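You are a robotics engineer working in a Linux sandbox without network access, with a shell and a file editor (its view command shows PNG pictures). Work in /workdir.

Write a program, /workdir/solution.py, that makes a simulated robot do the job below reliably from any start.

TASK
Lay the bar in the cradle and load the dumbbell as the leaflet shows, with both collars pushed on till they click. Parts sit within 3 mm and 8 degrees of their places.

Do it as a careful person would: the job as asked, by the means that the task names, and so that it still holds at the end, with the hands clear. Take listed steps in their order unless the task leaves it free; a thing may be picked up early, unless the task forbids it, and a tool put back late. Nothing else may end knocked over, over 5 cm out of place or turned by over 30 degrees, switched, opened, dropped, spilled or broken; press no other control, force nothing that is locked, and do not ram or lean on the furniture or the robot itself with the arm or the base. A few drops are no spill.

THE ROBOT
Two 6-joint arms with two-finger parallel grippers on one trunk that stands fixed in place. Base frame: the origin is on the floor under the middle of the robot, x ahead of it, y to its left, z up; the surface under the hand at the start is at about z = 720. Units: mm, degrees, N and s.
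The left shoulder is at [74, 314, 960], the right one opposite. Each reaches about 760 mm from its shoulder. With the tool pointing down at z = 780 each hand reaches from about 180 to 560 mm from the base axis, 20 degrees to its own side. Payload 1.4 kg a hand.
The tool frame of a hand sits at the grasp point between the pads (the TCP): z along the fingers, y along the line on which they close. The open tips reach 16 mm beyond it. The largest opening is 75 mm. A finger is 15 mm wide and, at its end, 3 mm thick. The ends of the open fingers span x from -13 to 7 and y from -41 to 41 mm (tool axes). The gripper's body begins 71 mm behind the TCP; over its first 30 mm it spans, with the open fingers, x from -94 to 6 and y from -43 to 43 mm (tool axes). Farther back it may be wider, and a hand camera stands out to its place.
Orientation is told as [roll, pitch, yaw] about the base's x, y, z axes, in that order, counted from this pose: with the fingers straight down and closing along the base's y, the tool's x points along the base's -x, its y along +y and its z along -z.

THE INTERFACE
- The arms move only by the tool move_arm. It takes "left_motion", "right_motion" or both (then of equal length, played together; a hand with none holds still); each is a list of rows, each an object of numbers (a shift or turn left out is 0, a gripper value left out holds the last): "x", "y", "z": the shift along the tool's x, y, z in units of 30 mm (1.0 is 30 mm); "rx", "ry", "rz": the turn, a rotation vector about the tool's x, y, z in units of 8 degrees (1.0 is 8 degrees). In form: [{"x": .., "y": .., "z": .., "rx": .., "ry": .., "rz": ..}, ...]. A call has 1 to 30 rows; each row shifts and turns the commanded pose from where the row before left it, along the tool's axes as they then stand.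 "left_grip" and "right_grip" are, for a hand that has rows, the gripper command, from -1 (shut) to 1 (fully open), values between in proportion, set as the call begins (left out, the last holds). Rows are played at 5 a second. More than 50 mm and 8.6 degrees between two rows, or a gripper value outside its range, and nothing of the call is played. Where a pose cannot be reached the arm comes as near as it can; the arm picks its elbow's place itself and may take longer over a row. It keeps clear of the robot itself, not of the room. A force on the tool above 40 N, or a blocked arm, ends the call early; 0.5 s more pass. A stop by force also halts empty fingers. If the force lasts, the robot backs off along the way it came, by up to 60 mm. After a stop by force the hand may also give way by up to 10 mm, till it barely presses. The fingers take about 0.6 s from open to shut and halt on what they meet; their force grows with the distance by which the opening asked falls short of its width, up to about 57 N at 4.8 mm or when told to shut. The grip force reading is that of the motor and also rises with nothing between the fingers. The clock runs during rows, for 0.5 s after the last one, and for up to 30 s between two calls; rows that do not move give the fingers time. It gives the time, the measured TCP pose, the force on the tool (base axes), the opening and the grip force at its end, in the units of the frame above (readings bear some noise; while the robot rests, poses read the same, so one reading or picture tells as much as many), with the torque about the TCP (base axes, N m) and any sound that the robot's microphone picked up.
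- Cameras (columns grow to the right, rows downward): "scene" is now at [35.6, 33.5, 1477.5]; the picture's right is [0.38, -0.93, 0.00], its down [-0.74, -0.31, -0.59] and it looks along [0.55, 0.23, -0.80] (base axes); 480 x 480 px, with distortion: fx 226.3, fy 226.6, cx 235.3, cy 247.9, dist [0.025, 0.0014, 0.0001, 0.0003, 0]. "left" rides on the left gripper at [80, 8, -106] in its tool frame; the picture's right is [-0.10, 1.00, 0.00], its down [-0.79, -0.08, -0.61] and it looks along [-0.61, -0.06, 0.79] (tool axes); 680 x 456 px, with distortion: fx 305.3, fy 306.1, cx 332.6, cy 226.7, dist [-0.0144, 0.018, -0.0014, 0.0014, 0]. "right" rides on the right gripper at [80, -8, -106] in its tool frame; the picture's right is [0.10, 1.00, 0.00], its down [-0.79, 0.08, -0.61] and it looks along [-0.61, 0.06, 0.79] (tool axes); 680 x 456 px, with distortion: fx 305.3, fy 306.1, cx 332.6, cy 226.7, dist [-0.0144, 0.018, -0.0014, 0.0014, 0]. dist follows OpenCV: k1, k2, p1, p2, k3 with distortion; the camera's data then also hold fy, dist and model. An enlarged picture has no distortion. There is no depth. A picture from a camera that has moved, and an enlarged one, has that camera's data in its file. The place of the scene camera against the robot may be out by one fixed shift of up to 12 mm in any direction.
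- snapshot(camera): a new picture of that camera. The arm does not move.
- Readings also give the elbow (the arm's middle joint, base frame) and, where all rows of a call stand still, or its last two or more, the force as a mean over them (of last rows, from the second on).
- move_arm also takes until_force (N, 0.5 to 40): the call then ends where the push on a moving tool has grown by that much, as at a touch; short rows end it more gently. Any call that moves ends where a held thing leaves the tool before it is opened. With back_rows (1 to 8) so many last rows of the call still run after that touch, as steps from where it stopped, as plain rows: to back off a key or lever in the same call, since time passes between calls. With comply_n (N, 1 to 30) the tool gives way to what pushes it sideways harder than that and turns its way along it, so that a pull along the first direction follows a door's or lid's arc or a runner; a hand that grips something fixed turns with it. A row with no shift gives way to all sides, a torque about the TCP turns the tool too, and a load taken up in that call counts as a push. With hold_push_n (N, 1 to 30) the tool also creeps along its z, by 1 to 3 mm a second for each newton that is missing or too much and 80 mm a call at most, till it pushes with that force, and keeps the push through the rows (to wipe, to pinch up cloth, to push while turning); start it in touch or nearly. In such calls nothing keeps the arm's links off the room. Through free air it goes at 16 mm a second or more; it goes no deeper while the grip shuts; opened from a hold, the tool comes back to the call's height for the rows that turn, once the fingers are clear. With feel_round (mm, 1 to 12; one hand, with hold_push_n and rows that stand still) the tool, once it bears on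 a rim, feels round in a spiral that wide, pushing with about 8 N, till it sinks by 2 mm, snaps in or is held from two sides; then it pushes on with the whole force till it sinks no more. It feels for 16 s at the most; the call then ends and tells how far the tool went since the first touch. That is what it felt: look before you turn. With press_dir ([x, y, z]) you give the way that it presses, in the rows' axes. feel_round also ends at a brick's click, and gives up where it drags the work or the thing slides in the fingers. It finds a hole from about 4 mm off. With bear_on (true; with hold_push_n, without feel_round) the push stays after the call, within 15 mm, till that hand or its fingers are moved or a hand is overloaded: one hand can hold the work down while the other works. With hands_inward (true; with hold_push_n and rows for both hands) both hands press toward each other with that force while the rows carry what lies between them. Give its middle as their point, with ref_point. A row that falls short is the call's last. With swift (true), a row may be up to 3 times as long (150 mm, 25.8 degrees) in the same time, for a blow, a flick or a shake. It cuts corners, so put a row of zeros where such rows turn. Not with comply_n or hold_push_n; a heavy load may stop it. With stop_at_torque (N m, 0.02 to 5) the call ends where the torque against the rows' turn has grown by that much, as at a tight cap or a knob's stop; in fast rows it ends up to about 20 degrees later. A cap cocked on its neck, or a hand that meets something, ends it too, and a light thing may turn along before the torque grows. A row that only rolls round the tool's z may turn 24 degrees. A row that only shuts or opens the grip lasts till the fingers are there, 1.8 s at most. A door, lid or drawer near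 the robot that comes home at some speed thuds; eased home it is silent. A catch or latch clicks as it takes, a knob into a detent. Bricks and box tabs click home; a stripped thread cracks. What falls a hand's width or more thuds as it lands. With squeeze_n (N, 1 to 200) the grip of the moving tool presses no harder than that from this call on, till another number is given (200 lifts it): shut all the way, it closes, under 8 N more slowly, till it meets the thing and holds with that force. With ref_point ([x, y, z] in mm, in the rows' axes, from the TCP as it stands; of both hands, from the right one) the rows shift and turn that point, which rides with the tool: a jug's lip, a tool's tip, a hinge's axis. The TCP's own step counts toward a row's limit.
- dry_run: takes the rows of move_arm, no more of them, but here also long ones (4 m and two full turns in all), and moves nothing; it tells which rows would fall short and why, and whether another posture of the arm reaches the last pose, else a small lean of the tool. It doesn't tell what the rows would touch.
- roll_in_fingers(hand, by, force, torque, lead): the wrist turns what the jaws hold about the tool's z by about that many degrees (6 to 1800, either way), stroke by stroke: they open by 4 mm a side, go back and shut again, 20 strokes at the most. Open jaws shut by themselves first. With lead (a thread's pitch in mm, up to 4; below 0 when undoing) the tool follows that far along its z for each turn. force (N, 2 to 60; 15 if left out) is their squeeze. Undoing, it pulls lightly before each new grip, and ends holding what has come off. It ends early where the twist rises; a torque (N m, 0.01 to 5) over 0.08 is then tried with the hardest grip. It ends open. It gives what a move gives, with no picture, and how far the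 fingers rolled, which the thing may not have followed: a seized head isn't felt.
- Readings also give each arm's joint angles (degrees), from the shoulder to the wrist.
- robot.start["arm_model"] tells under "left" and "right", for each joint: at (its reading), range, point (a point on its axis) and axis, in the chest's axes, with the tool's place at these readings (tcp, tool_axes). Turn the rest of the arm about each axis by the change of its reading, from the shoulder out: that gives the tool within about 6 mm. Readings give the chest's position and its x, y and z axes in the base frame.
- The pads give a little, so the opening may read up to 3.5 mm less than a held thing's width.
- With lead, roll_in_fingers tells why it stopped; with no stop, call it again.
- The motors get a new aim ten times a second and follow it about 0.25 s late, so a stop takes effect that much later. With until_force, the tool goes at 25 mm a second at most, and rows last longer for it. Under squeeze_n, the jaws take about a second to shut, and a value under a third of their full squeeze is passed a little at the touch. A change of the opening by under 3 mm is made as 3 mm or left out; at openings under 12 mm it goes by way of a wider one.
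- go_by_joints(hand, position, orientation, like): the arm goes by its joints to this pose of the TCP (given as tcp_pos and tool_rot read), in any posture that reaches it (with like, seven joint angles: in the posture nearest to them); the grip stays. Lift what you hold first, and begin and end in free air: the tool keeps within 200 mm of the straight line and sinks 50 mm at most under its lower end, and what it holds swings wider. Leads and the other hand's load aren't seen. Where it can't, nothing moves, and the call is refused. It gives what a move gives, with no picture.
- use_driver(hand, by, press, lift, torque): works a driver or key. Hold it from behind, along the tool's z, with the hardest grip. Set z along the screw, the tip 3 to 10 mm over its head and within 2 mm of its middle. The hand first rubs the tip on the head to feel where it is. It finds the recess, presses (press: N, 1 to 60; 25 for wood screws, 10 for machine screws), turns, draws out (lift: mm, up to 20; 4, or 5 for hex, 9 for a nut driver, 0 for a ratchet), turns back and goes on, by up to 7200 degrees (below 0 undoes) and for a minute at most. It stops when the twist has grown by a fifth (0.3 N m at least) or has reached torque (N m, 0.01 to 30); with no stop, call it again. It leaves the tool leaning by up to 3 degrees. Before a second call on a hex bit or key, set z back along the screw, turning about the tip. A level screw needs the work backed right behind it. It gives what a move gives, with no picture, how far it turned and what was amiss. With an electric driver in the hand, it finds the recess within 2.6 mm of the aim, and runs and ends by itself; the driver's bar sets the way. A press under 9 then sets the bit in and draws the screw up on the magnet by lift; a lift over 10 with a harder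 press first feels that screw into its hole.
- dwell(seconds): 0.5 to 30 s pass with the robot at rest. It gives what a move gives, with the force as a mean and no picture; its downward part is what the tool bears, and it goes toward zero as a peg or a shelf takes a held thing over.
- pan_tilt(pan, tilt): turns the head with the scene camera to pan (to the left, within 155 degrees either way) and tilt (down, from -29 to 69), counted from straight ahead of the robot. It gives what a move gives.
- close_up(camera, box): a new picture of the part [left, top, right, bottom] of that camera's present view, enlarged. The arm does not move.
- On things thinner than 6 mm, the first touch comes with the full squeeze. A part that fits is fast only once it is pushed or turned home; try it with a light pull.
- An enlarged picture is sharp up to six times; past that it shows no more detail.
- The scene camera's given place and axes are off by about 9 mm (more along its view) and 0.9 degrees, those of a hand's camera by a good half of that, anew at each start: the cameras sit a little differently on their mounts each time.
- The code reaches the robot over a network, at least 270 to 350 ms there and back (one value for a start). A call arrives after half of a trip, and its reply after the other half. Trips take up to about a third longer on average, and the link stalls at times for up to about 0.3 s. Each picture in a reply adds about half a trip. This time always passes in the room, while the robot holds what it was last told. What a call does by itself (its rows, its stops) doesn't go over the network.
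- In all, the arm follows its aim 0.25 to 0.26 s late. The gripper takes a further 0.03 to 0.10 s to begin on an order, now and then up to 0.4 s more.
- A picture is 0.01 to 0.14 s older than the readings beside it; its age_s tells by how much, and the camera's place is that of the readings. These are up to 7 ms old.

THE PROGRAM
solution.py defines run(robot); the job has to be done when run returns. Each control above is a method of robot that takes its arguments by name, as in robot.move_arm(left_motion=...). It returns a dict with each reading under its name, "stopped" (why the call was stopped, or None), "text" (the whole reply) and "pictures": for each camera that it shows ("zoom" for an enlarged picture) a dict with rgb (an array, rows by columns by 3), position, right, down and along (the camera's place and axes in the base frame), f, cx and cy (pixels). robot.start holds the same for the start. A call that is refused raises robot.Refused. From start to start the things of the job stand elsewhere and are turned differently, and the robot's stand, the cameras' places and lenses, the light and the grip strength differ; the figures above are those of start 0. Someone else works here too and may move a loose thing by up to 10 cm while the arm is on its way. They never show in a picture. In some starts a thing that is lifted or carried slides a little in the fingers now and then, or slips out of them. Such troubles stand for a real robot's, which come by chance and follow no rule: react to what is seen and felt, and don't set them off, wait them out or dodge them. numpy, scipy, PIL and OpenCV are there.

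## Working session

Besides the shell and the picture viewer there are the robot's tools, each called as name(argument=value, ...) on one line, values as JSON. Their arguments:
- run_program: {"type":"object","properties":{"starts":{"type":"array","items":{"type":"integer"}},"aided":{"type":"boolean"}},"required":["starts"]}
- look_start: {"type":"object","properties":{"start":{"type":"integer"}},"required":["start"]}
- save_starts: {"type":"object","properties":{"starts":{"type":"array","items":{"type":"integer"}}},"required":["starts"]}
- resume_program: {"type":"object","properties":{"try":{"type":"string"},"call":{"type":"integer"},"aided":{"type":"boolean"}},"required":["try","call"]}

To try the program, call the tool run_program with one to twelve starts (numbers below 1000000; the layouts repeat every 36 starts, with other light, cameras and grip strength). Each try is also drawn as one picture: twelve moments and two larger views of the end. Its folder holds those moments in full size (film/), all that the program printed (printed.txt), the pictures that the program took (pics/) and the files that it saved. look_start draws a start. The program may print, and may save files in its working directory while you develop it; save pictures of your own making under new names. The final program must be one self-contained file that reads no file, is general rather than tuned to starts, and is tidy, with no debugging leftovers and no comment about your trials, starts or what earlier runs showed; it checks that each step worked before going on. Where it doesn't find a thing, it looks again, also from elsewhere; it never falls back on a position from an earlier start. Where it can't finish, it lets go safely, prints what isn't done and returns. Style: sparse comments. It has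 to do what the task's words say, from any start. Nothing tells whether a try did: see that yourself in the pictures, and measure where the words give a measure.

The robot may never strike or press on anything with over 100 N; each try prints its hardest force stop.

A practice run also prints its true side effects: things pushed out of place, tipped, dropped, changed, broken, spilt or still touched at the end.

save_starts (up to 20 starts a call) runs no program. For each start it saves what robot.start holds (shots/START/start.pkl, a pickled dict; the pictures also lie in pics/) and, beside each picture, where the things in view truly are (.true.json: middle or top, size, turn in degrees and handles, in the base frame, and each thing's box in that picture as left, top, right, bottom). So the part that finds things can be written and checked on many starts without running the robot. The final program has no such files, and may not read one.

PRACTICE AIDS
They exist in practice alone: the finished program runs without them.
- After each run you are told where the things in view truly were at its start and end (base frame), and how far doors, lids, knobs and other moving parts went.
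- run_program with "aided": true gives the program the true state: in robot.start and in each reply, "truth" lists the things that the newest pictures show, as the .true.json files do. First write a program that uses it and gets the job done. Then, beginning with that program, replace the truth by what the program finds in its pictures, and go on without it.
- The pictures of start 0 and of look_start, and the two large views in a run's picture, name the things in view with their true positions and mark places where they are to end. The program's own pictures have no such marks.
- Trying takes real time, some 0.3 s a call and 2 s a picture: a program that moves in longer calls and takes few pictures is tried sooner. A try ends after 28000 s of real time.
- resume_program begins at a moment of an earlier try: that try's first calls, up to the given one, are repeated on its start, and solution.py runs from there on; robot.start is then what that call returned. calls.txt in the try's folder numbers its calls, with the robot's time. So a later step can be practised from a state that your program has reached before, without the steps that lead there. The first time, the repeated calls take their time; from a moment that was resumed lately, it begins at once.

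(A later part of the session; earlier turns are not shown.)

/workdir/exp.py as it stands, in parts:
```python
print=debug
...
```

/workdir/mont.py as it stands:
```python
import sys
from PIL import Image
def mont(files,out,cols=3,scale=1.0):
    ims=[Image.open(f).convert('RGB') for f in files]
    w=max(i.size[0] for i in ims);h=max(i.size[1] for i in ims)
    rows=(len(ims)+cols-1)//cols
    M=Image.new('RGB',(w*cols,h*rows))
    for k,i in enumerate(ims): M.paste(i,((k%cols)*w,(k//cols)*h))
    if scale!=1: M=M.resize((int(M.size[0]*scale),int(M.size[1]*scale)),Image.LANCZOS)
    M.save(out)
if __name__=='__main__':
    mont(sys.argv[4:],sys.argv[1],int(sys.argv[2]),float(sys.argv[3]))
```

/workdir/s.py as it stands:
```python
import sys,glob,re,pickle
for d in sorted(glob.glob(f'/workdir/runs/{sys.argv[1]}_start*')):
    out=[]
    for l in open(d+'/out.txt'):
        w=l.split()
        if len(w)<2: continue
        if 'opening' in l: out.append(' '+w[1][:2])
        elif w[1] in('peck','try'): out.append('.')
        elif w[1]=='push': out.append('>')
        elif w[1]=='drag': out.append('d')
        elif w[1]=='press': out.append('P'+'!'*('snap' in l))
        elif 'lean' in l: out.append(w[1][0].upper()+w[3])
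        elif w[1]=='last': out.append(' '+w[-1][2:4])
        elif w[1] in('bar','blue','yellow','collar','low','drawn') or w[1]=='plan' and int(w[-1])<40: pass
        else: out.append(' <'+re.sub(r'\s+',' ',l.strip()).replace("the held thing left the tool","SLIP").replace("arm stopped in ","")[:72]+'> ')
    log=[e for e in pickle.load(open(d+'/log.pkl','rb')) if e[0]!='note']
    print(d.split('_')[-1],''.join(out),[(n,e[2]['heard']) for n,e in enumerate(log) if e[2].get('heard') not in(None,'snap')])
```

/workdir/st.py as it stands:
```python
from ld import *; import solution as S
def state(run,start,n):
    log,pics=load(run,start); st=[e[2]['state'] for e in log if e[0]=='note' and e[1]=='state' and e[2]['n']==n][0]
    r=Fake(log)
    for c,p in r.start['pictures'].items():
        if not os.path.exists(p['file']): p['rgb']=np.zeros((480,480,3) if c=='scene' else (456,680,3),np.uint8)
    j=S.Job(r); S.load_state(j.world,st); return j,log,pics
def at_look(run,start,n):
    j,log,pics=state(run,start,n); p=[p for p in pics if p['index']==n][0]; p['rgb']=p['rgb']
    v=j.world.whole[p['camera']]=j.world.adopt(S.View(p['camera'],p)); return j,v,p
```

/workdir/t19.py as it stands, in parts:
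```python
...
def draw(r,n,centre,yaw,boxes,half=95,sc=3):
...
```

run_program(starts=[181,185,186,189,190,191,194,195,199,204,209,215], aided=true)

```text
start 181: the program ran to its end; ended at 573 s after 232 calls; force stops 0; side effects: none; picture: runs/046_start181/film.png
truly, at the start (base frame, mm): dumbbell bar middle [558.0, 248.0, 741.0], turned -173.0 degrees; blue weight plate middle [496.0, 405.0, 778.0], turned 13.0 degrees; yellow weight plate middle [440.0, -9.0, 767.0], turned 155.0 degrees; blue weight plate middle [510.0, 347.0, 778.0], turned 13.0 degrees; yellow weight plate middle [415.0, -63.0, 767.0], turned 155.0 degrees; red collar middle [484.0, 464.0, 752.0], turned 13.0 degrees; red collar middle [385.0, -116.0, 752.0], turned -25.0 degrees; white rope tray middle [424.0, -445.0, 745.0], turned -90.0 degrees; blue wound rope middle [385.0, -656.0, 736.0], turned -2.0 degrees; orange wound rope middle [501.0, -300.0, 736.0], turned -92.0 degrees; plate rest middle [501.0, 406.0, 735.0], turned -77.0 degrees; white rope tray middle [620.0, -445.0, 745.0], turned -90.0 degrees; bar rest middle [400.0, 140.0, 737.0], turned -90.0 degrees
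truly, at the end (base frame, mm): dumbbell bar middle [569.0, 140.0, 788.0], turned 90.0 degrees; blue weight plate middle [569.0, 213.0, 787.0], turned 0.0 degrees; yellow weight plate middle [569.0, 226.0, 787.0], turned 180.0 degrees; blue weight plate middle [569.0, 67.0, 787.0], turned 0.0 degrees; yellow weight plate middle [569.0, 55.0, 787.0], turned 0.0 degrees; red collar middle [569.0, 243.0, 788.0], turned 0.0 degrees; red collar middle [569.0, 37.0, 788.0], turned 0.0 degrees; blue wound rope middle [385.0, -656.0, 736.0], turned -2.0 degrees; white rope tray middle [424.0, -445.0, 745.0], turned -90.0 degrees

start 185: the program ran to its end; ended at 628 s after 238 calls; force stops 0; side effects: none; picture: runs/046_start185/film.png
truly, at the start (base frame, mm): dumbbell bar middle [351.0, 68.0, 741.0], turned 72.0 degrees; blue weight plate middle [372.0, 270.0, 778.0], turned -39.0 degrees; yellow weight plate middle [319.0, -101.0, 767.0], turned -167.0 degrees; blue weight plate middle [335.0, 223.0, 778.0], turned -39.0 degrees; yellow weight plate middle [332.0, -159.0, 767.0], turned -167.0 degrees; red collar middle [411.0, 316.0, 752.0], turned -39.0 degrees; red collar middle [341.0, -219.0, 752.0], turned 13.0 degrees; orange wound rope middle [401.0, -350.0, 736.0], turned -92.0 degrees; plate rest middle [329.0, -160.0, 732.0], turned -77.0 degrees; plate rest middle [375.0, 267.0, 735.0], turned -129.0 degrees; white rope tray middle [324.0, -495.0, 745.0], turned -90.0 degrees; white rope tray middle [520.0, -495.0, 745.0], turned -90.0 degrees; bar rest middle [296.0, 91.0, 737.0], turned -93.0 degrees; leaflet middle [768.0, -360.0, 853.0], turned -90.0 degrees
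truly, at the end (base frame, mm): dumbbell bar middle [469.0, 90.0, 788.0], turned 90.0 degrees; blue weight plate middle [470.0, 163.0, 787.0], turned 0.0 degrees; yellow weight plate middle [469.0, 175.0, 787.0], turned 180.0 degrees; blue weight plate middle [469.0, 17.0, 787.0], turned 0.0 degrees; yellow weight plate middle [469.0, 4.0, 787.0], turned 0.0 degrees; red collar middle [470.0, 193.0, 788.0], turned 0.0 degrees; red collar middle [469.0, -13.0, 788.0], turned 0.0 degrees; white rope tray middle [324.0, -495.0, 745.0], turned -90.0 degrees; blue wound rope middle [285.0, -706.0, 736.0], turned -2.0 degrees; orange wound rope middle [401.0, -350.0, 736.0], turned -92.0 degrees; plate rest middle [374.0, 268.0, 735.0], turned -128.0 degrees

start 186: the program ran to its end; ended at 608 s after 233 calls; force stops 0; side effects: none; picture: runs/046_start186/film.png
truly, at the start (base frame, mm): dumbbell bar middle [439.0, 139.0, 749.0], turned 8.0 degrees; blue weight plate middle [452.0, 327.0, 778.0], turned -29.0 degrees; yellow weight plate middle [440.0, -62.0, 767.0], turned -177.0 degrees; blue weight plate middle [423.0, 274.0, 778.0], turned -29.0 degrees; yellow weight plate middle [443.0, -122.0, 767.0], turned -177.0 degrees; red collar middle [483.0, 378.0, 752.0], turned -29.0 degrees; red collar middle [441.0, -182.0, 752.0], turned 3.0 degrees; bar rest middle [349.0, 140.0, 737.0], turned -90.0 degrees; white rope tray middle [375.0, -445.0, 745.0], turned -90.0 degrees; blue wound rope middle [335.0, -656.0, 736.0], turned -2.0 degrees; orange wound rope middle [452.0, -300.0, 736.0], turned -92.0 degrees; plate rest middle [440.0, -122.0, 732.0], turned -87.0 degrees; plate rest middle [456.0, 325.0, 735.0], turned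 -119.0 degrees; white rope tray middle [570.0, -445.0, 745.0], turned -90.0 degrees; leaflet middle [685.0, 172.0, 853.0], turned -91.0 degrees; green wound rope middle [333.0, -847.0, 736.0], turned 177.0 degrees
truly, at the end (base frame, mm): dumbbell bar middle [519.0, 140.0, 788.0], turned -90.0 degrees; blue weight plate middle [519.0, 213.0, 787.0], turned 0.0 degrees; yellow weight plate middle [519.0, 226.0, 787.0], turned -180.0 degrees; blue weight plate middle [519.0, 67.0, 787.0], turned 0.0 degrees; yellow weight plate middle [519.0, 54.0, 787.0], turned -180.0 degrees; red collar middle [519.0, 243.0, 788.0], turned 0.0 degrees; red collar middle [519.0, 37.0, 788.0], turned 0.0 degrees; blue wound rope middle [335.0, -656.0, 736.0], turned -2.0 degrees; white rope tray middle [375.0, -445.0, 745.0], turned -90.0 degrees; green wound rope middle [333.0, -847.0, 736.0], turned 177.0 degrees

start 189: the program ran to its end; ended at 611 s after 236 calls; force stops 0; side effects: none; picture: runs/046_start189/film.png
truly, at the start (base frame, mm): dumbbell bar middle [434.0, 139.0, 745.0], turned -43.0 degrees; blue weight plate middle [418.0, 362.0, 778.0], turned -8.0 degrees; yellow weight plate middle [423.0, -33.0, 767.0], turned 174.0 degrees; blue weight plate middle [409.0, 302.0, 778.0], turned -8.0 degrees; yellow weight plate middle [416.0, -92.0, 767.0], turned 174.0 degrees; red collar middle [428.0, 421.0, 752.0], turned -8.0 degrees; red collar middle [404.0, -151.0, 752.0], turned -6.0 degrees; bar rest middle [350.0, 90.0, 737.0], turned -90.0 degrees; plate rest middle [413.0, -92.0, 732.0], turned -96.0 degrees; orange wound rope middle [451.0, -350.0, 736.0], turned -92.0 degrees; plate rest middle [422.0, 361.0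, 735.0], turned -99.0 degrees; leaflet middle [666.0, 219.0, 853.0], turned -81.0 degrees; white rope tray middle [374.0, -495.0, 745.0], turned -90.0 degrees
truly, at the end (base frame, mm): dumbbell bar middle [519.0, 89.0, 788.0], turned -90.0 degrees; blue weight plate middle [519.0, 163.0, 787.0], turned 0.0 degrees; yellow weight plate middle [519.0, 175.0, 787.0], turned 175.0 degrees; blue weight plate middle [519.0, 16.0, 787.0], turned 0.0 degrees; yellow weight plate middle [519.0, 4.0, 787.0], turned 0.0 degrees; red collar middle [519.0, 192.0, 788.0], turned 0.0 degrees; red collar middle [519.0, -13.0, 788.0], turned 0.0 degrees; white rope tray middle [374.0, -495.0, 745.0], turned -90.0 degrees; blue wound rope middle [335.0, -706.0, 736.0], turned -2.0 degrees; plate rest middle [422.0, 361.0, 735.0], turned -99.0 degrees; orange wound rope middle [451.0, -350.0, 736.0], turned -92.0 degrees

start 190: the program ran to its end; ended at 674 s after 258 calls; force stops 0; side effects: none; picture: runs/046_start190/film.png
truly, at the start (base frame, mm): dumbbell bar middle [427.0, 93.0, 741.0], turned -87.0 degrees; blue weight plate middle [371.0, 308.0, 778.0], turned 2.0 degrees; yellow weight plate middle [507.0, -115.0, 767.0], turned 152.0 degrees; blue weight plate middle [373.0, 248.0, 778.0], turned 2.0 degrees; yellow weight plate middle [478.0, -168.0, 767.0], turned 152.0 degrees; red collar middle [371.0, 368.0, 752.0], turned 2.0 degrees; red collar middle [445.0, -218.0, 752.0], turned -28.0 degrees; plate rest middle [375.0, 308.0, 735.0], turned -88.0 degrees; plate rest middle [475.0, -166.0, 732.0], turned -118.0 degrees; bar rest middle [350.0, 40.0, 737.0], turned -90.0 degrees; orange wound rope middle [451.0, -400.0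, 736.0], turned -92.0 degrees
truly, at the end (base frame, mm): dumbbell bar middle [519.0, 41.0, 788.0], turned -90.0 degrees; blue weight plate middle [519.0, 114.0, 787.0], turned 0.0 degrees; yellow weight plate middle [519.0, 126.0, 787.0], turned 180.0 degrees; blue weight plate middle [519.0, -32.0, 787.0], turned 0.0 degrees; yellow weight plate middle [519.0, -45.0, 787.0], turned 0.0 degrees; red collar middle [519.0, 144.0, 788.0], turned 0.0 degrees; red collar middle [519.0, -62.0, 788.0], turned 0.0 degrees; white rope tray middle [374.0, -545.0, 745.0], turned -90.0 degrees; blue wound rope middle [335.0, -756.0, 736.0], turned -2.0 degrees; plate rest middle [375.0, 308.0, 735.0], turned -88.0 degrees; orange wound rope middle [451.0, -400.0, 736.0], turned -92.0 degrees

start 191: the program ran to its end; ended at 691 s after 261 calls; force stops 0; side effects: none; picture: runs/046_start191/film.png
truly, at the start (base frame, mm): dumbbell bar middle [373.0, 143.0, 741.0], turned -85.0 degrees; blue weight plate middle [436.0, 362.0, 778.0], turned -6.0 degrees; yellow weight plate middle [299.0, -49.0, 767.0], turned 177.0 degrees; blue weight plate middle [430.0, 303.0, 778.0], turned -6.0 degrees; yellow weight plate middle [296.0, -109.0, 767.0], turned 177.0 degrees; red collar middle [444.0, 422.0, 752.0], turned -6.0 degrees; red collar middle [287.0, -169.0, 752.0], turned -3.0 degrees; plate rest middle [293.0, -109.0, 732.0], turned -93.0 degrees; bar rest middle [299.0, 90.0, 737.0], turned -90.0 degrees; orange wound rope middle [402.0, -350.0, 736.0], turned -92.0 degrees; plate rest middle [441.0, 362.0, 735.0], turned -96.0 degrees; leaflet middle [700.0, 212.0, 853.0], turned -94.0 degrees; white rope tray middle [325.0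, -495.0, 745.0], turned -90.0 degrees
truly, at the end (base frame, mm): dumbbell bar middle [469.0, 90.0, 788.0], turned -90.0 degrees; blue weight plate middle [469.0, 163.0, 787.0], turned 0.0 degrees; yellow weight plate middle [469.0, 176.0, 787.0], turned 0.0 degrees; blue weight plate middle [469.0, 17.0, 787.0], turned 0.0 degrees; yellow weight plate middle [469.0, 4.0, 787.0], turned 0.0 degrees; red collar middle [469.0, 193.0, 788.0], turned 0.0 degrees; red collar middle [469.0, -13.0, 788.0], turned 0.0 degrees; white rope tray middle [325.0, -495.0, 745.0], turned -90.0 degrees; blue wound rope middle [285.0, -706.0, 736.0], turned -2.0 degrees; orange wound rope middle [402.0, -350.0, 736.0], turned -92.0 degrees; plate rest middle [441.0, 362.0, 735.0], turned -96.0 degrees; white rope tray middle [520.0, -495.0, 745.0], turned -90.0 degrees

start 194: the program ran to its end; ended at 714 s after 280 calls; force stops 0; side effects: none; picture: runs/046_start194/film.png
truly, at the start (base frame, mm): dumbbell bar middle [382.0, 12.0, 741.0], turned 71.0 degrees; blue weight plate middle [409.0, 227.0, 778.0], turned 16.0 degrees; yellow weight plate middle [412.0, -154.0, 767.0], turned 177.0 degrees; blue weight plate middle [425.0, 169.0, 778.0], turned 16.0 degrees; yellow weight plate middle [409.0, -214.0, 767.0], turned 177.0 degrees; red collar middle [394.0, 285.0, 752.0], turned 16.0 degrees; red collar middle [401.0, -274.0, 752.0], turned -3.0 degrees; plate rest middle [406.0, -214.0, 732.0], turned -93.0 degrees; plate rest middle [413.0, 228.0, 735.0], turned -74.0 degrees; orange wound rope middle [401.0, -400.0, 736.0], turned -92.0 degrees; bar rest middle [300.0, 40.0, 737.0], turned -90.0 degrees; white rope tray middle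 [324.0, -545.0, 745.0], turned -90.0 degrees
truly, at the end (base frame, mm): dumbbell bar middle [469.0, 40.0, 788.0], turned 90.0 degrees; blue weight plate middle [469.0, 113.0, 787.0], turned 0.0 degrees; yellow weight plate middle [469.0, 126.0, 787.0], turned -180.0 degrees; blue weight plate middle [469.0, -33.0, 787.0], turned 0.0 degrees; yellow weight plate middle [469.0, -45.0, 787.0], turned 0.0 degrees; red collar middle [469.0, 143.0, 788.0], turned 0.0 degrees; red collar middle [469.0, -63.0, 788.0], turned 0.0 degrees; white rope tray middle [324.0, -545.0, 745.0], turned -90.0 degrees; blue wound rope middle [285.0, -756.0, 736.0], turned -2.0 degrees; orange wound rope middle [401.0, -400.0, 736.0], turned -92.0 degrees; white rope tray middle [520.0, -545.0, 745.0], turned -90.0 degrees

start 195: the program ran to its end; ended at 535 s after 217 calls; force stops 0; side effects: none; picture: runs/046_start195/film.png
truly, at the start (base frame, mm): dumbbell bar middle [522.0, 325.0, 741.0], turned -172.0 degrees; blue weight plate middle [473.0, 477.0, 778.0], turned 0.0 degrees; yellow weight plate middle [459.0, -11.0, 767.0], turned 146.0 degrees; blue weight plate middle [472.0, 417.0, 778.0], turned 0.0 degrees; yellow weight plate middle [425.0, -60.0, 767.0], turned 146.0 degrees; red collar middle [475.0, 537.0, 752.0], turned 0.0 degrees; red collar middle [387.0, -107.0, 752.0], turned -34.0 degrees; bar rest middle [400.0, 190.0, 737.0], turned -90.0 degrees; plate rest middle [422.0, -58.0, 732.0], turned -124.0 degrees; plate rest middle [477.0, 477.0, 735.0], turned -90.0 degrees; orange wound rope middle [501.0, -250.0, 736.0], turned -92.0 degrees
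truly, at the end (base frame, mm): dumbbell bar middle [569.0, 191.0, 788.0], turned 90.0 degrees; blue weight plate middle [570.0, 264.0, 787.0], turned 0.0 degrees; yellow weight plate middle [570.0, 276.0, 787.0], turned 0.0 degrees; blue weight plate middle [569.0, 118.0, 787.0], turned 0.0 degrees; yellow weight plate middle [569.0, 105.0, 787.0], turned 0.0 degrees; red collar middle [570.0, 294.0, 788.0], turned 0.0 degrees; red collar middle [569.0, 88.0, 788.0], turned 0.0 degrees; blue wound rope middle [385.0, -606.0, 736.0], turned -2.0 degrees; white rope tray middle [424.0, -395.0, 745.0], turned -90.0 degrees; plate rest middle [477.0, 477.0, 735.0], turned -90.0 degrees; green wound rope middle [382.0, -797.0, 736.0], turned 177.0 degrees

start 199: the program ran to its end; ended at 618 s after 236 calls; force stops 0; side effects: none; picture: runs/046_start199/film.png
truly, at the start (base frame, mm): dumbbell bar middle [338.0, 64.0, 741.0], turned 45.0 degrees; blue weight plate middle [332.0, 338.0, 778.0], turned -25.0 degrees; yellow weight plate middle [355.0, -79.0, 767.0], turned -160.0 degrees; blue weight plate middle [306.0, 284.0, 778.0], turned -25.0 degrees; yellow weight plate middle [375.0, -136.0, 767.0], turned -160.0 degrees; red collar middle [359.0, 392.0, 752.0], turned -25.0 degrees; red collar middle [390.0, -194.0, 752.0], turned 20.0 degrees; plate rest middle [372.0, -137.0, 732.0], turned -70.0 degrees; orange wound rope middle [401.0, -300.0, 736.0], turned -92.0 degrees; plate rest middle [335.0, 337.0, 735.0], turned -115.0 degrees; white rope tray middle [324.0, -445.0, 745.0], turned -90.0 degrees; bar rest middle [300.0, 140.0, 737.0], turned -90.0 degrees; white rope tray middle [520.0, -445.0, 745.0], turned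 -90.0 degrees
truly, at the end (base frame, mm): dumbbell bar middle [469.0, 139.0, 788.0], turned 90.0 degrees; blue weight plate middle [469.0, 212.0, 787.0], turned 0.0 degrees; yellow weight plate middle [469.0, 225.0, 787.0], turned 0.0 degrees; blue weight plate middle [469.0, 66.0, 787.0], turned 0.0 degrees; yellow weight plate middle [470.0, 54.0, 787.0], turned 0.0 degrees; red collar middle [469.0, 242.0, 788.0], turned 0.0 degrees; red collar middle [469.0, 36.0, 788.0], turned 0.0 degrees; blue wound rope middle [285.0, -656.0, 736.0], turned -2.0 degrees; white rope tray middle [324.0, -445.0, 745.0], turned -90.0 degrees; plate rest middle [335.0, 337.0, 735.0], turned -115.0 degrees; green wound rope middle [282.0, -847.0, 736.0], turned 177.0 degrees; orange wound rope middle [401.0, -300.0, 736.0], turned -92.0 degrees

start 204: the program ran to its end; ended at 825 s after 307 calls; force stops 0; side effects: none; picture: runs/046_start204/film.png
truly, at the start (base frame, mm): dumbbell bar middle [480.0, 191.0, 745.0], turned -168.0 degrees; blue weight plate middle [528.0, 402.0, 778.0], turned -12.0 degrees; yellow weight plate middle [490.0, -44.0, 767.0], turned 169.0 degrees; blue weight plate middle [516.0, 344.0, 778.0], turned -12.0 degrees; yellow weight plate middle [478.0, -103.0, 767.0], turned 169.0 degrees; red collar middle [542.0, 461.0, 752.0], turned -12.0 degrees; red collar middle [461.0, -161.0, 752.0], turned -11.0 degrees; white rope tray middle [474.0, -445.0, 745.0], turned -90.0 degrees; blue wound rope middle [435.0, -656.0, 736.0], turned -2.0 degrees; plate rest middle [533.0, 402.0, 735.0], turned -102.0 degrees; orange wound rope middle [551.0, -300.0, 736.0], turned -92.0 degrees; bar rest middle [437.0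, 182.0, 737.0], turned -114.0 degrees
truly, at the end (base frame, mm): dumbbell bar middle [620.0, 141.0, 788.0], turned 90.0 degrees; blue weight plate middle [529.0, 402.0, 778.0], turned -11.0 degrees; yellow weight plate middle [490.0, -44.0, 767.0], turned 169.0 degrees; blue weight plate middle [524.0, 342.0, 778.0], turned 169.0 degrees; yellow weight plate middle [478.0, -103.0, 767.0], turned 169.0 degrees; red collar middle [543.0, 461.0, 752.0], turned -11.0 degrees; red collar middle [461.0, -161.0, 752.0], turned -11.0 degrees; blue wound rope middle [435.0, -656.0, 736.0], turned -2.0 degrees; white rope tray middle [474.0, -445.0, 745.0], turned -90.0 degrees

start 209: the program ran to its end; ended at 735 s after 272 calls; force stops 0; side effects: none; picture: runs/046_start209/film.png
truly, at the start (base frame, mm): dumbbell bar middle [498.0, -15.0, 741.0], turned 91.0 degrees; blue weight plate middle [535.0, 265.0, 778.0], turned -27.0 degrees; yellow weight plate middle [475.0, -186.0, 767.0], turned 163.0 degrees; blue weight plate middle [508.0, 211.0, 778.0], turned -27.0 degrees; yellow weight plate middle [457.0, -243.0, 767.0], turned 163.0 degrees; red collar middle [565.0, 317.0, 752.0], turned -27.0 degrees; red collar middle [433.0, -298.0, 752.0], turned -18.0 degrees; plate rest middle [454.0, -242.0, 732.0], turned -108.0 degrees; orange wound rope middle [551.0, -400.0, 736.0], turned -92.0 degrees; bar rest middle [450.0, 40.0, 737.0], turned -90.0 degrees; plate rest middle [539.0, 263.0, 735.0], turned -117.0 degrees; white rope tray middle [474.0, -545.0, 745.0], turned -90.0 degrees
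truly, at the end (base frame, mm): dumbbell bar middle [619.0, 41.0, 788.0], turned 90.0 degrees; blue weight plate middle [619.0, 114.0, 787.0], turned 0.0 degrees; yellow weight plate middle [619.0, 126.0, 787.0], turned -180.0 degrees; blue weight plate middle [619.0, -32.0, 787.0], turned 0.0 degrees; yellow weight plate middle [619.0, -45.0, 787.0], turned 0.0 degrees; red collar middle [619.0, 144.0, 788.0], turned 0.0 degrees; red collar middle [620.0, -62.0, 788.0], turned 0.0 degrees; white rope tray middle [474.0, -545.0, 745.0], turned -90.0 degrees; blue wound rope middle [435.0, -756.0, 736.0], turned -2.0 degrees

start 215: the program ran to its end; ended at 720 s after 266 calls; force stops 0; side effects: none; picture: runs/046_start215/film.png
truly, at the start (base frame, mm): dumbbell bar middle [486.0, 65.0, 741.0], turned -61.0 degrees; blue weight plate middle [542.0, 353.0, 778.0], turned -1.0 degrees; yellow weight plate middle [507.0, -137.0, 767.0], turned 170.0 degrees; blue weight plate middle [541.0, 293.0, 778.0], turned -1.0 degrees; yellow weight plate middle [496.0, -196.0, 767.0], turned 170.0 degrees; red collar middle [545.0, 413.0, 752.0], turned -1.0 degrees; red collar middle [480.0, -254.0, 752.0], turned -10.0 degrees; white rope tray middle [475.0, -495.0, 745.0], turned -90.0 degrees; plate rest middle [546.0, 353.0, 735.0], turned -91.0 degrees; blue wound rope middle [435.0, -706.0, 736.0], turned -2.0 degrees; orange wound rope middle [552.0, -350.0, 736.0], turned -92.0 degrees
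truly, at the end (base frame, mm): dumbbell bar middle [619.0, 90.0, 788.0], turned -90.0 degrees; blue weight plate middle [619.0, 163.0, 787.0], turned 0.0 degrees; yellow weight plate middle [619.0, 176.0, 787.0], turned -180.0 degrees; blue weight plate middle [620.0, 17.0, 787.0], turned 0.0 degrees; yellow weight plate middle [620.0, 4.0, 787.0], turned 0.0 degrees; red collar middle [619.0, 193.0, 788.0], turned 0.0 degrees; red collar middle [620.0, -13.0, 788.0], turned 0.0 degrees; blue wound rope middle [435.0, -706.0, 736.0], turned -2.0 degrees; white rope tray middle [475.0, -495.0, 745.0], turned -90.0 degrees
```

```bash
cd /workdir && python3 s.py 046; cat runs/046_start204/out.txt | head -70
```

```text
start181  baL25. blL40.> blL25.> yeL25.>P yeL45.>P coL50.>P! coL25.>P! 82 85 98 98 97 0 0 83 []
start185  baL25. blL35.> blL25.> yeL25.>P yeR30.>P coL25.>P! coR24..>P! 95 89 91 94 96 0 0 93 []
start186  baL25. blL35..> blL25.> yeL25.>P yeL40.>P coL25.>P! coR25.>P! 83 96 0 95 0 86 0 87 []
start189  baL25. blL40.> blL25.> yeL25.>P yeL45.>P coR25.>P! coL25.>P! 88 94 86 96 98 0 0 85 []
start190  baL35. yedddd <58 room 5.593182645191163>  blL45..> blL25.> yeL25.>P yeR35.>P coR24.>P! coL25.>P! 88 96 99 96 0 0 0 92 []
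start191  baL25 <24 TROUBLE 'the left row 6 (left hand): SLIP; the commanded pose is now >  <31 spot bar True [ 0.1 -0.4 -1.2] [ 0.01 1. -0.01] False>  baL25. blL35..> blL25.> yeL25.>P yeL35.>P coR25..>P! coL25..>P! <257 tidy (0.21089642317161936, 0.22407661932236592)>  89 98 87 90 97 0 0 93 []
start194  baL25. bldddddddd <53 room 10.573462371507205>  blL40........> blL25.> yeL25..>P yeR25.>P coL25.>>>P! coR25..>P! 89 97 95 0 96 0 0 91 []
start195  baL25. blL35.> blL25.> yeL25.>P yeL40.>P coL40.>P! coL25.>P! 88 98 90 0 0 95 0 90 []
start199  baL20. blL25.> blL25.> yeL25.>P yeL25.>P coL25..>P! coR25.>P! 88 98 90 99 92 0 0 86 []
start204  baL35. blL50.......... <87 TROUBLE 'the blue plate does not go onto the sleeve')> L45.......... <126 TROUBLE 'the blue plate does not go onto the sleeve')> L45.......... <168 TROUBLE 'the blue plate does not go onto the sleeve')> L45.......... <211 TROUBLE 'the blue plate does not go onto the sleeve')> L45.......... <251 TROUBLE 'the blue plate does not go onto the sleeve')> L45.......... <295 TROUBLE 'the blue plate does not go onto the sleeve')>  <298 The job cannot be finished: the blue plate does not go onto the slee>  83 89 <307 Not done: a blue plate is not seen in its place.>  <307 Not done: a blue plate is not seen in its place.>  <307 Not done: a yellow plate is not seen in its place.>  <307 Not done: a yellow plate is not seen in its place.>  <307 Not done: a collar is not seen in its place.>  <307 Not done: a collar is not seen in its place.>  <307 Not done: fewer than two collars were heard to click.>  []
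start209  ba <22 swing -12> L40. blL60 <45 TROUBLE 'the left row 9 (left hand): SLIP; the commanded pose is now >  <52 spot blue plate True [-140.4 96.1 -61.4] [-0.02 0.01 1. ] False>  <52 plan left -1 261>  bl blR40.> blL40.> yeL40.>P yeR45.>P coL31.>P! coR34.>P! <267 tidy (5.144427651448496, 1.4642234366827909)>  84 97 90 97 0 0 0 90 []
start215  baL35.. blL50..> blL35.> yeL40.>P yeR55..>P coL30..>P! coR39..>P! 89 92 99 0 96 0 0 91 []
7 plan left 0 24
21 bar opening 27.7 [-0.55  0.1  -0.23]
23 left lean 35 1.2
30 peck 0 [-0. -0. 21.] [-0.3  0.3  5.1] [0.01 1.   0.  ]
36 bar [-0.1  1.5 -0.4]
36 plan left -1 3
44 blue plate opening 14.0 [ 1.2 -0.7 -0.3]
46 left lean 50 7.5
55   try [   1.4 -128.9    0.2] [  -0.9 -126.7    0.3]
57   try [  -0.9 -126.7    0.3] [  -5.7 -126.8   -0.2]
64   try [   2.2 -129.    -0.8] [  -0.1 -126.5    0.5]
66   try [  -0.1 -126.5    0.5] [  -1.8 -126.5    1.5]
70   try [  -0.9 -127.8   -0.3] [  -3.6 -126.4    2.2]
72   try [  -3.6 -126.4    2.2] [  -5.2 -126.6    3.2]
78   try [   4.8 -129.2   -0.7] [   2.1 -126.5    0.5]
80   try [   2.1 -126.5    0.5] [   1.3 -126.6    2.8]
84   try [  -3.3 -128.3    0.7] [  -6.5 -126.6    2.6]
86   try [  -6.5 -126.6    2.6] [  -7.7 -126.6    2.4]
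87 TROUBLE 'the blue plate does not go onto the sleeve')
90 plan left -1 8
90 left lean 45 7.7
97   try [   0.6 -130.    -1.3] [  -2.5 -126.7    0. ]
99   try [  -2.5 -126.7    0. ] [  -5.3 -126.8   -0.2]
104   try [   2.6 -128.7   -1.2] [  -0.2 -126.6   -0.3]
106   try [  -0.2 -126.6   -0.3] [  -1.6 -126.7    0.3]
110   try [  -1.4 -127.8   -0.3] [  -4.3 -126.6    1.5]
112   try [  -4.3 -126.6    1.5] [  -7.  -126.7   -0.9]
117   try [   5. -128.   -1.] [   1.9 -126.7    1.5]
119   try [   1.9 -126.7    1.5] [   2.1 -127.     1.3]
123   try [  -2.7 -127.8    0.8] [  -5.  -126.5    3.1]
125   try [  -5.  -126.5    3.1] [  -7.4 -126.6    4.9]
126 TROUBLE 'the blue plate does not go onto the sleeve')
129 plan left -1 8
129 left lean 45 8.0
136   try [  -0.5 -128.5   -0.8] [  -1.9 -126.6    1.1]
138   try [  -1.9 -126.6    1.1] [  -2.7 -126.5    2.3]
143   try [   2.4 -128.2   -1.2] [   0.5 -126.6    1.2]
145   try [   0.5 -126.6    1.2] [  -2.2 -126.7   -0.8]
149   try [  -0.9 -128.5   -0. ] [  -3.2 -126.6    2.3]
151   try [  -3.2 -126.6    2.3] [  -4.9 -126.7    1.9]
156   try [   4.5 -128.4   -1.2] [   2.6 -126.6    1.1]
158   try [   2.6 -126.6    1.1] [  -0.1 -126.6   -0.3]
165   try [  -3.8 -128.2    0.6] [  -6.2 -126.6    2.1]
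167   try [  -6.2 -126.6    2.1] [  -6.9 -126.7    2.5]
168 TROUBLE 'the blue plate does not go onto the sleeve')
171 plan left -1 8
171 left lean 45 7.8
181   try [  -0.  -129.1   -0.9] [  -2.3 -126.6    1. ]
183   try [  -2.3 -126.6    1. ] [  -3.7 -126.6    0.1]
188   try [   1.8 -128.2   -1.5] [  -0.5 -126.6   -0.5]
190   try [  -0.5 -126.6   -0.5] [  -2.1 -126.7   -1.2]
194   try [  -1.4 -128.3   -0.1] [  -3.6 -126.6    1.1]
196   try [  -3.6 -126.6    1.1] [  -4.8 -126.6    1. ]
202   try [   4.2 -129.5   -0.5] [   2.6 -126.6    1.4]
204   try [   2.6 -126.6    1.4] [   1.1 -126.7   -1.4]
208   try [  -3.  -128.2    0.4] [  -5.3 -126.6    2.2]
210   try [  -5.3 -126.6    2.2] [  -6.6 -126.6    1.1]
211 TROUBLE 'the blue plate does not go onto the sleeve')
214 plan left -1 8
214 left lean 45 7.8
222   try [   1.3 -129.    -0.1] [  -1.4 -126.5    1. ]
224   try [  -1.4 -126.5    1. ] [  -2.9 -126.6    0.6]
228   try [   2.7 -128.2   -1.6] [  -0.7 -126.5    0.1]
230   try [  -0.7 -126.5    0.1] [  -3.3 -126.7   -1.3]
236   try [  -1.8 -127.9    0.6] [  -4.2 -126.6    0.4]
238   try [  -4.2 -126.6    0.4] [  -5.5 -126.6    2.7]
242   try [   3.5 -127.8   -2.1] [   1.  -126.7   -1.6]
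244   try [   1.  -126.7   -1.6] [  -1.1 -126.7   -2.1]
248   try [  -3.6 -128.5   -0.3] [  -7.4 -126.6    1.6]
250   try [  -7.4 -126.6    1.6] [  -8.  -126.6    1.6]
```

```bash
cd /workdir && python3 show.py 046 204 40 112 flF | cut -c1-200; echo; python3 show.py 046 194 58 100 l | cut -c1-200
```

```text
40 LOOK cra89 blu100 blu81 col99 bar97 | 
41 l 5 to [503. 348. 845.] err [1.  1.  1.6] [-0.1 -0.1 -0.1 -0.  -0.   0.2] F [-0.  1.  2.] 28.1
42 l 7 to [511. 346. 816.] err [0.9 0.8 1.6] [-0.1 -0.2 -0.1 -0.1 -0.   0.2] F [-1.  0.  2.] 28.1
43 LOOK cra82 blu94 blu92 col97 bar87 | blu[-104.  204.  -10.] e[-0.5 -0.1 -0. ]
45 l 8 to [511. 347. 860.] err [-4.5  0.  -3.7] [0.1 0.1 0.6 0.3 0.4 0.3] F [ 2.  1. -8.] 14.0
46 LOOK cra88 blu97 blu84 col99 bar87 | blu[-110.  204.   30.] e[-0.7  0.6  0. ]
47 l 16 to [508. 202. 853.] err [2.5 0.3 2.8] [-0.1 -0.1 -0.1 -0.6  0.   0. ] F [ 0.  1. -0.] 14.0
48 l 9 to [507.  62. 853.] err [-0.1 -0.3 -0.1] [ 0.  -0.1  0.4 -0.6 -0.1 -0.1] F [ 1.  0. -2.] 14.0
49 l 13 to [591.   7. 886.] err [-2.   1.7 -1.9] [ 0.  -0.2  0.7 -0.   0.1 -0.3] F [-4.  1. -2.] 14.0
50 LOOK cra88 blu195 bar85 | blu[  -4. -132.   71.] e[ 9.1  0.7 -5.7]
51 l 12 to [583.   7. 817.] err [ 2.5 -1.4  2.8] [ 0.   0.3 -1.1  0.5  0.2 -0. ] F [ 1.  1. -2.] 14.0
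52 l 10 to [583.  12. 817.] err [ 1.  -0.2 -0.2] [ 0.1  0.1  0.1 -0.6  0.4  0.1] F [ 9. -8. -7.] 14.0
53 LOOK cra76 blu87 yel100 bar91 | blu[  -9. -128.    5.] e[ 8.4 -0.7 -5.6]
54 l 6 to [582.  29. 817.] err [ -0.8 -11.8   0.1] [ 0.5  0.4 -0.5 -0.7 -1.7  0.3] F [ 9. -9. -8.] 14.0
55 LOOK cra79 blu87 yel100 bar89 | bar[0. 1. 0.] e[-0.9 -0.8 -1. ] blu[ -11. -125.    4.] e[ 8.2 -1.5 -4.6]
56 l 27 to [582.  29. 817.] err [ -5.9 -12.2  -1.2] [ 0.8 -0.3  1.1 -1.5 -1.8 -0.1] F [-7.  3. -2.] 14.0
57 LOOK cra74 blu83 yel98 bar89 | bar[0. 1. 0.] e[-0.9 -0.8 -1.1] blu[ -16. -125.    4.] e[ 8.3 -1.5 -5.1]
58 l 11 to [584.  12. 816.] err [ 1.  -0.3 -1.3] [-0.1  0.2  0.1 -0.6 -0.2 -0.1] F [11. -8. -7.] 14.0
59 l 10 to [584.  12. 816.] err [-0.3  0.7  0. ] [-0.1 -0.1 -0.   0.3 -0.1  0.2] F [10. -9. -8.] 14.0
60 LOOK cra78 blu85 yel100 bar88 | bar[0. 1. 0.] e[-1.7 -1.1 -1.1] blu[  -8. -126.    3.] e[ 7.9 -0.9 -5.5]
61 l 11 to [583.  12. 816.] err [ 0.5  0.1 -0.5] [-0.   0.3 -0.5  0.4  0.1  0.1] F [11. -8. -7.] 14.0
62 LOOK cra76 blu85 yel100 bar91 | blu[  -9. -129.    4.] e[ 8.5 -0.2 -5.6]
63 l 6 to [583.  28. 816.] err [ -1.6 -11.7   1. ] [ 0.6  0.2 -0.6 -0.3 -1.6  0.2] F [ 11. -10.  -8.] 14.0
64 LOOK cra81 blu85 yel98 bar92 | bar[0. 1. 0.] e[-2.  -0.9 -1.2] blu[ -11. -125.    5.] e[ 8.6 -1.4 -5.3]
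65 l 27 to [583.  29. 816.] err [ -4.2 -12.1   0.6] [ 0.7 -0.3  0.8 -1.4 -1.9  0.3] F [-5.  2. -1.] 14.0
66 LOOK cra79 blu84 yel100 bar93 | bar[0. 1. 0.] e[-1.8 -0.9 -1.2] blu[ -12. -125.    6.] e[ 7.9 -1.4 -5.3]
67 l 11 to [579.  12. 817.] err [1.  0.2 0.3] [-0.1  0.  -0.1 -0.1 -0.2 -0.2] F [10. -8. -8.] 14.0
68 LOOK cra77 blu86 yel100 bar91 | blu[ -11. -127.    4.] e[ 7.7 -0.8 -5.1]
69 l 6 to [580.  29. 817.] err [ -1.7 -11.3   1.6] [ 0.5 -0.1  0.2 -1.2 -1.8  0.1] F [10. -9. -8.] 14.0
70 LOOK cra76 blu83 yel98 bar89 | bar[0. 1. 0.] e[-1.7 -0.9 -1.2] blu[ -14. -125.    6.] e[ 8.  -1.3 -4.6]
71 l 27 to [580.  29. 817.] err [ -3.4 -12.2   1.7] [ 0.7 -0.4  0.8 -1.6 -1.8 -0.1] F [-6.  1. -2.] 14.0
72 LOOK cra76 blu82 yel98 bar90 | blu[ -15. -125.    8.] e[ 7.7 -1.4 -5.6]
73 l 12 to [586.  12. 816.] err [1.  0.9 0.1] [-0.1  0.1 -0.1 -0.  -0.1  0. ] F [11. -7. -7.] 14.0
74 LOOK cra77 blu82 yel100 bar91 | bar[0. 1. 0.] e[-1.6 -1.  -1.3] blu[  -5. -126.    3.] e[ 7.8 -0.6 -5.3]
75 l 11 to [585.  12. 816.] err [ 1.  -0.2  0.3] [ 0.   0.3 -0.7  0.5  0.3  0. ] F [11. -9. -8.] 14.0
76 LOOK cra82 blu91 yel100 bar93 | blu[  -6. -129.    4.] e[ 8.5 -0.2 -5.4]
77 l 6 to [586.  28. 816.] err [ -1.4 -11.5   1.2] [ 0.6  0.1 -0.1 -0.9 -1.5  0.1] F [10. -9. -8.] 14.0
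78 LOOK cra81 blu85 yel97 bar93 | bar[0. 1. 0.] e[-1.8 -0.8 -1.3] blu[  -8. -125.    5.] e[ 8.  -1.3 -5.3]
79 l 27 to [586.  29. 816.] err [ -3.5 -12.    2.2] [ 0.6 -0.6  1.2 -2.  -1.9  0. ] F [-6. -0. -2.] 14.0
80 LOOK cra82 blu81 yel97 bar91 | bar[0. 1. 0.] e[-1.8 -0.8 -1.3] blu[  -9. -125.    7.] e[ 8.2 -1.4 -5. ]
81 l 11 to [578.  12. 818.] err [ 0.1 -0.3  0.6] [-0.  -0.2  0.4 -0.6 -0.1 -0.2] F [10. -9. -8.] 14.0
82 LOOK cra79 blu88 yel96 bar88 | blu[ -14. -128.    5.] e[ 8.2 -0.2 -5.1]
83 l 6 to [578.  29. 818.] err [ -2.6 -11.5   1.5] [ 0.6 -0.2  0.4 -1.3 -1.6  0.2] F [ 6. -7. -8.] 14.0
84 LOOK cra82 blu84 yel96 bar93 | blu[ -17. -125.    7.] e[ 8.1 -1.3 -5.2]
85 l 27 to [578.  29. 818.] err [ -4.2 -12.4   0.8] [ 0.7 -0.4  0.8 -1.5 -2.1 -0. ] F [-7.  2. -2.] 14.0
86 LOOK cra82 blu84 yel100 bar91 | blu[ -18. -125.    7.] e[ 8.2 -1.3 -5.3]
87 l 2 to [582.   8. 817.] err [-0.9  1.  -0.8] [-0.  -0.1  0.2  0.2 -0.   0.1] F [-10.   8.  -3.] 14.0
89 l 3 to [581.   1. 816.] err [-0.6  1.  -0. ] [-0.1 -0.3  0.7 -0.5 -0.1 -0.1] F [-10.   8.  -3.] 14.0
90 l 8 to [580.   2. 861.] err [-0.6  1.  -0.8] [-0.  -0.1  0.3 -0.   0.1  0.1] F [  1.   1. -10.] 14.0
91 l 4 to [584.   7. 893.] err [ 0.2  1.8 -0.1] [-0.2 -0.4  0.7 -0.5 -0.  -0.1] F [-14.   7.  -6.] 14.0
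92 LOOK cra85 blu85 bar88 | blu[ -11. -130.   78.] e[ 8.  -0.2 -6.4]
93 l 13 to [585.   7. 820.] err [ 1.1  0.6 -0.2] [-0.1  0.2 -0.2 -0.   0.1 -0.2] F [-0. -1. -1.] 14.0
94 l 10 to [585.  12. 820.] err [-0.3 -0.5 -0.5] [ 0.   0.2 -0.3  0.3 -0.1 -0.1] F [ 12. -10.  -7.] 14.0
95 LOOK cra84 blu85 yel100 bar90 | blu[  -9. -129.    4.] e[ 7.7 -0.7 -6. ]
96 l 6 to [585.  29. 820.] err [ -2.4 -11.9  -0.2] [ 0.6  0.2 -0.3 -0.6 -1.6  0.2] F [10. -9. -7.] 14.0
97 LOOK cra83 blu86 yel100 bar90 | bar[0. 1. 0.] e[-0.7 -0.6 -1.3] blu[ -12. -125.    5.] e[ 7.8 -1.3 -5.7]
98 l 27 to [585.  29. 820.] err [ -5.9 -12.9  -0.5] [ 0.9 -0.3  0.7 -0.9 -1.6  0. ] F [-3.  0. -3.] 14.0
99 LOOK cra81 blu84 yel100 bar90 | bar[0. 1. 0.] e[-0.7 -0.6 -1.3] blu[ -15. -125.    5.] e[ 8.  -1.3 -6. ]
100 l 11 to [587.  12. 820.] err [-1.   0.8 -1.3] [ 0.  -0.1  0.4 -0.1  0.1 -0.1] F [11. -9. -6.] 14.0
101 l 11 to [587.  12. 820.] err [ 0.7 -0.5 -0.1] [ 0.   0.3 -0.6  0.3  0.   0. ] F [12. -8. -7.] 14.0
102 LOOK cra82 blu85 yel100 bar92 | blu[  -7. -128.    4.] e[ 7.7 -0.5 -5.9]
103 l 6 to [587.  29. 820.] err [ -1.7 -12.1   0.2] [ 0.7  0.5 -0.9 -0.1 -1.3  0.3] F [10. -9. -8.] 14.0
104 LOOK cra80 blu84 yel100 bar90 | bar[0. 1. 0.] e[-0.9 -0.7 -1.3] blu[ -10. -125.    5.] e[ 8.1 -1.3 -6. ]
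105 l 27 to [587.  29. 820.] err [ -3.9 -12.1  -0.1] [ 0.7 -0.3  1.  -1.6 -1.9 -0. ] F [-6.  1. -1.] 14.0
106 LOOK cra78 blu84 yel100 bar89 | bar[0. 1. 0.] e[-1.  -0.6 -1.3] blu[ -11. -125.    6.] e[ 7.6 -1.3 -6.5]
107 l 11 to [583.  12. 821.] err [ 0.1  0.3 -0.2] [-0.  -0.1  0.3 -0.4  0.   0. ] F [11. -8. -8.] 14.0
108 LOOK cra81 blu85 yel100 bar91 | blu[ -11. -127.    5.] e[ 7.6 -0.5 -6. ]
109 l 6 to [583.  29. 821.] err [ -2.6 -12.    0.9] [ 0.7 -0.   0.1 -1.  -1.2  0.4] F [ 11. -10.  -8.] 14.0
110 LOOK cra79 blu84 yel100 bar87 | blu[ -14. -125.    7.] e[ 7.9 -1.2 -6.2]
111 l 27 to [583.  29. 821.] err [ -4.7 -12.5  -1.2] [ 0.7 -0.2  0.8 -1.4 -1.8  0.1] F [-9.  2. -2.] 14.0
112 LOOK cra77 blu85 yel100 bar87 | bar[0. 1. 0.] e[-0.8 -0.6 -1.3] blu[ -17. -125.    4.] e[ 8.4 -1.3 -5.6]

60 LOOK cra83 blu94 blu90 col99 bar87 | blu[-49. 159. -10.] e[-0.3  0.2  0.5]
63 LOOK cra83 blu99 blu85 col91 bar88 | blu[-48. 159.  31.] e[-0.9  0.7  1.1]
67 LOOK cra74 blu85 yel99 yel89 bar92 | blu[  -1. -133.   69.] e[ 0.9  0.6 -0.6]
71 LOOK cra74 blu95 yel98 yel96 bar88 | bar[0. 1. 0.] e[-1.  -0.8 -0.7] blu[  -3. -128.   -3.] e[ 0.4 -0.1 -0. ]
73 LOOK cra76 blu95 yel98 yel98 bar88 | bar[0. 1. 0.] e[-1.1 -0.9 -0.7] blu[  -2. -129.   -1.] e[-0.1 -0.1 -0.6]
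75 LOOK cra64 blu191 yel95 yel97 bar89 | bar[-1.  1.  0.] e[-0.  -0.7 -0.8] blu[  -3. -123.    1.] e[ 5.  -0.4 -4. ]
77 LOOK cra70 blu84 yel100 yel98 bar82 | bar[0. 1. 0.] e[-1.2 -0.7 -0.8] blu[  -7. -126.   13.] e[ 5.1 -0.1 -3.8]
80 LOOK cra74 blu86 yel96 yel98 bar86 | bar[0. 1. 0.] e[-1.2 -0.8 -0.8] blu[  -6. -128.    1.] e[ 5.2  0.1 -3.9]
82 LOOK cra70 blu91 yel98 yel95 bar89 | blu[  -5. -129.    3.] e[ 4.8 -0.3 -4.1]
84 LOOK cra69 blu93 yel100 yel95 bar89 | bar[0. 1. 0.] e[-1.2 -0.8 -0.9] blu[  -8. -126.    5.] e[ 5.  -0.2 -3.7]
86 LOOK cra68 blu92 yel98 yel97 bar84 | bar[-1.  1.  0.] e[-0.1 -0.7 -0.9] blu[ -10. -126.    7.] e[ 5.1 -0.3 -4.4]
88 LOOK cra68 blu93 yel94 yel97 bar83 | blu[ -11. -127.    3.] e[ 5.4 -0.6 -4.4]
91 LOOK cra73 blu190 yel98 yel98 bar89 | blu[ -10. -129.    3.] e[ 4.8 -0.1 -3.9]
93 LOOK cra68 blu91 yel96 yel96 bar82 | bar[-1.  1.  0.] e[ 0.  -0.6 -0.9] blu[ -12. -126.    6.] e[ 5.4 -0.3 -3.9]
95 LOOK cra71 blu92 yel98 yel96 bar83 | blu[ -14. -125.   10.] e[ 4.9 -1.  -4.5]
97 LOOK cra73 blu92 yel96 yel96 bar83 | bar[0. 1. 0.] e[-1.  -0.6 -0.9] blu[  -4. -127.    1.] e[ 5.5 -0.5 -3.9]
99 LOOK cra68 blu88 yel100 yel95 bar90 | bar[0. 1. 0.] e[-1.  -0.6 -0.9] blu[  -6. -126.    3.] e[ 5.4 -0.1 -4. ]
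```

```bash
cd /workdir && python3 mont.py tmp/m.png 2 1 runs/046_start204/ov_046.jpg runs/046_start204/ov_050.jpg runs/046_start194/ov_073.jpg runs/046_start194/ov_075.jpg; ls runs/046_start204/pics | head -5;  ls runs/046_start204/pics/*.png | wc -l; ls runs/046_start194/pics | head -3
```

```text
000_left.json
000_left.png
000_right.json
000_right.png
000_scene.json
124
000_left.json
000_left.png
000_right.json
```

View /workdir/tmp/m.png

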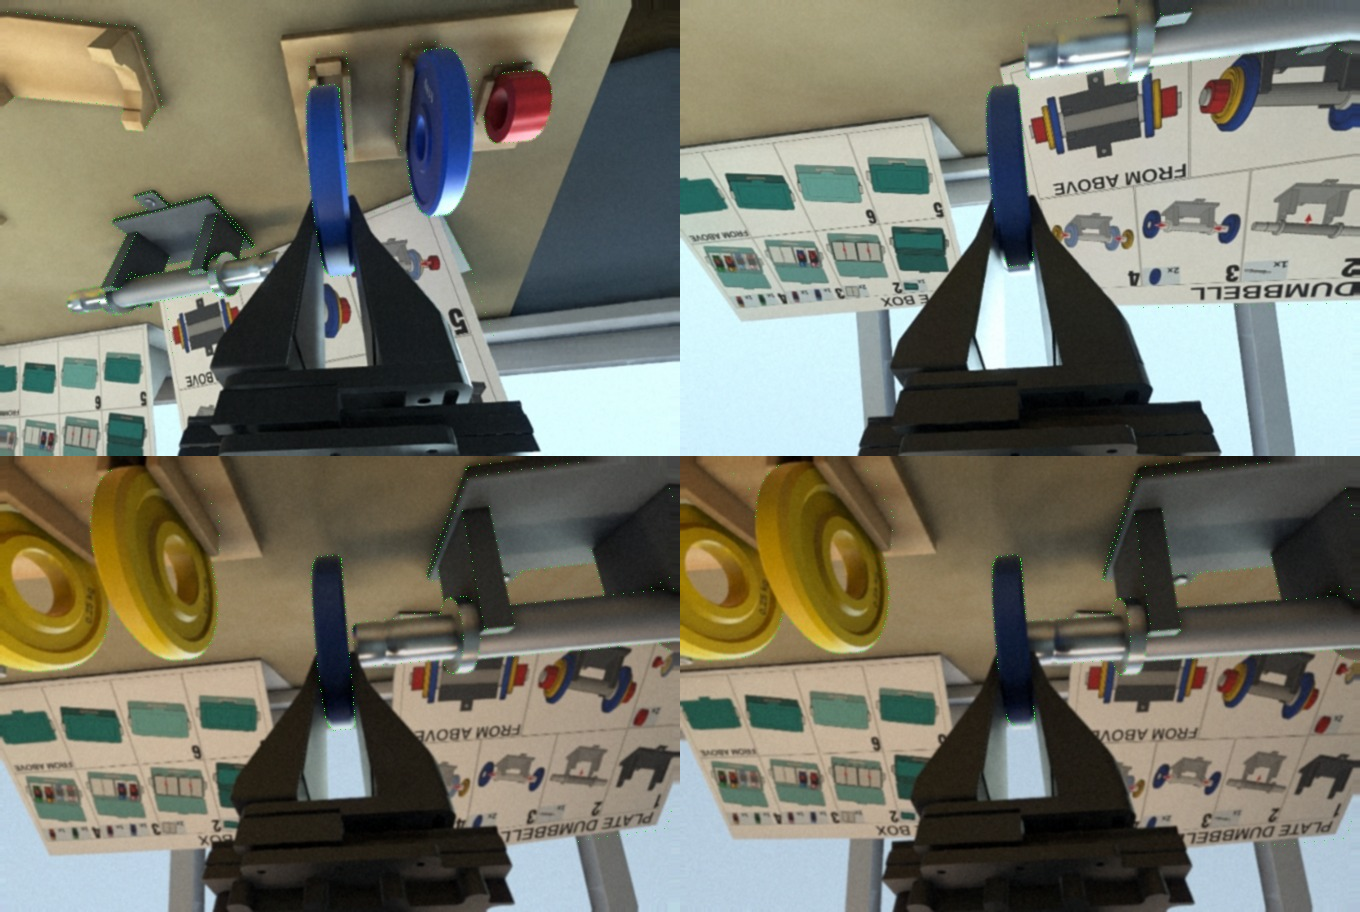

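```bash
cd /workdir && cat > t36.py <<'E'
from st import *
ims=[]
for run,s,n in ((46,204,222),(46,204,181),(46,194,73),(46,194,75),(46,194,91)):
    j,v,p=at_look(run,s,n); t=j.left.held
    im=draw(S,j.world,v,[t],scale=8)[225*8:290*8,305*8:365*8]; ims.append(im)
    print(s,n,v.table); print(*[tuple(v.rgb[y,334].astype(int)) for y in range(252,278)],sep=' ') if n in (222,75) else 0
cv2.imwrite('tmp/m.png',cv2.resize(np.hstack(ims),None,fx=.65,fy=.65,interpolation=cv2.INTER_AREA))
E
python3 t36.py | sed 's/np.int64//g; s/(\([0-9]*\))/\1/g; s/, /,/g'
```

```text
Traceback (most recent call last):
  File "/workdir/t36.py", line 4, in <module>
    j,v,p=at_look(run,s,n); t=j.left.held
          ~~~~~~~^^^^^^^^^
  File "/workdir/st.py", line 9, in at_look
    j,log,pics=state(run,start,n); p=[p for p in pics if p['index']==n][0]; p['rgb']=p['rgb']
                                     ~~~~~~~~~~~~~~~~~~~~~~~~~~~~~~~~~~^^^
IndexError: list index out of range
```

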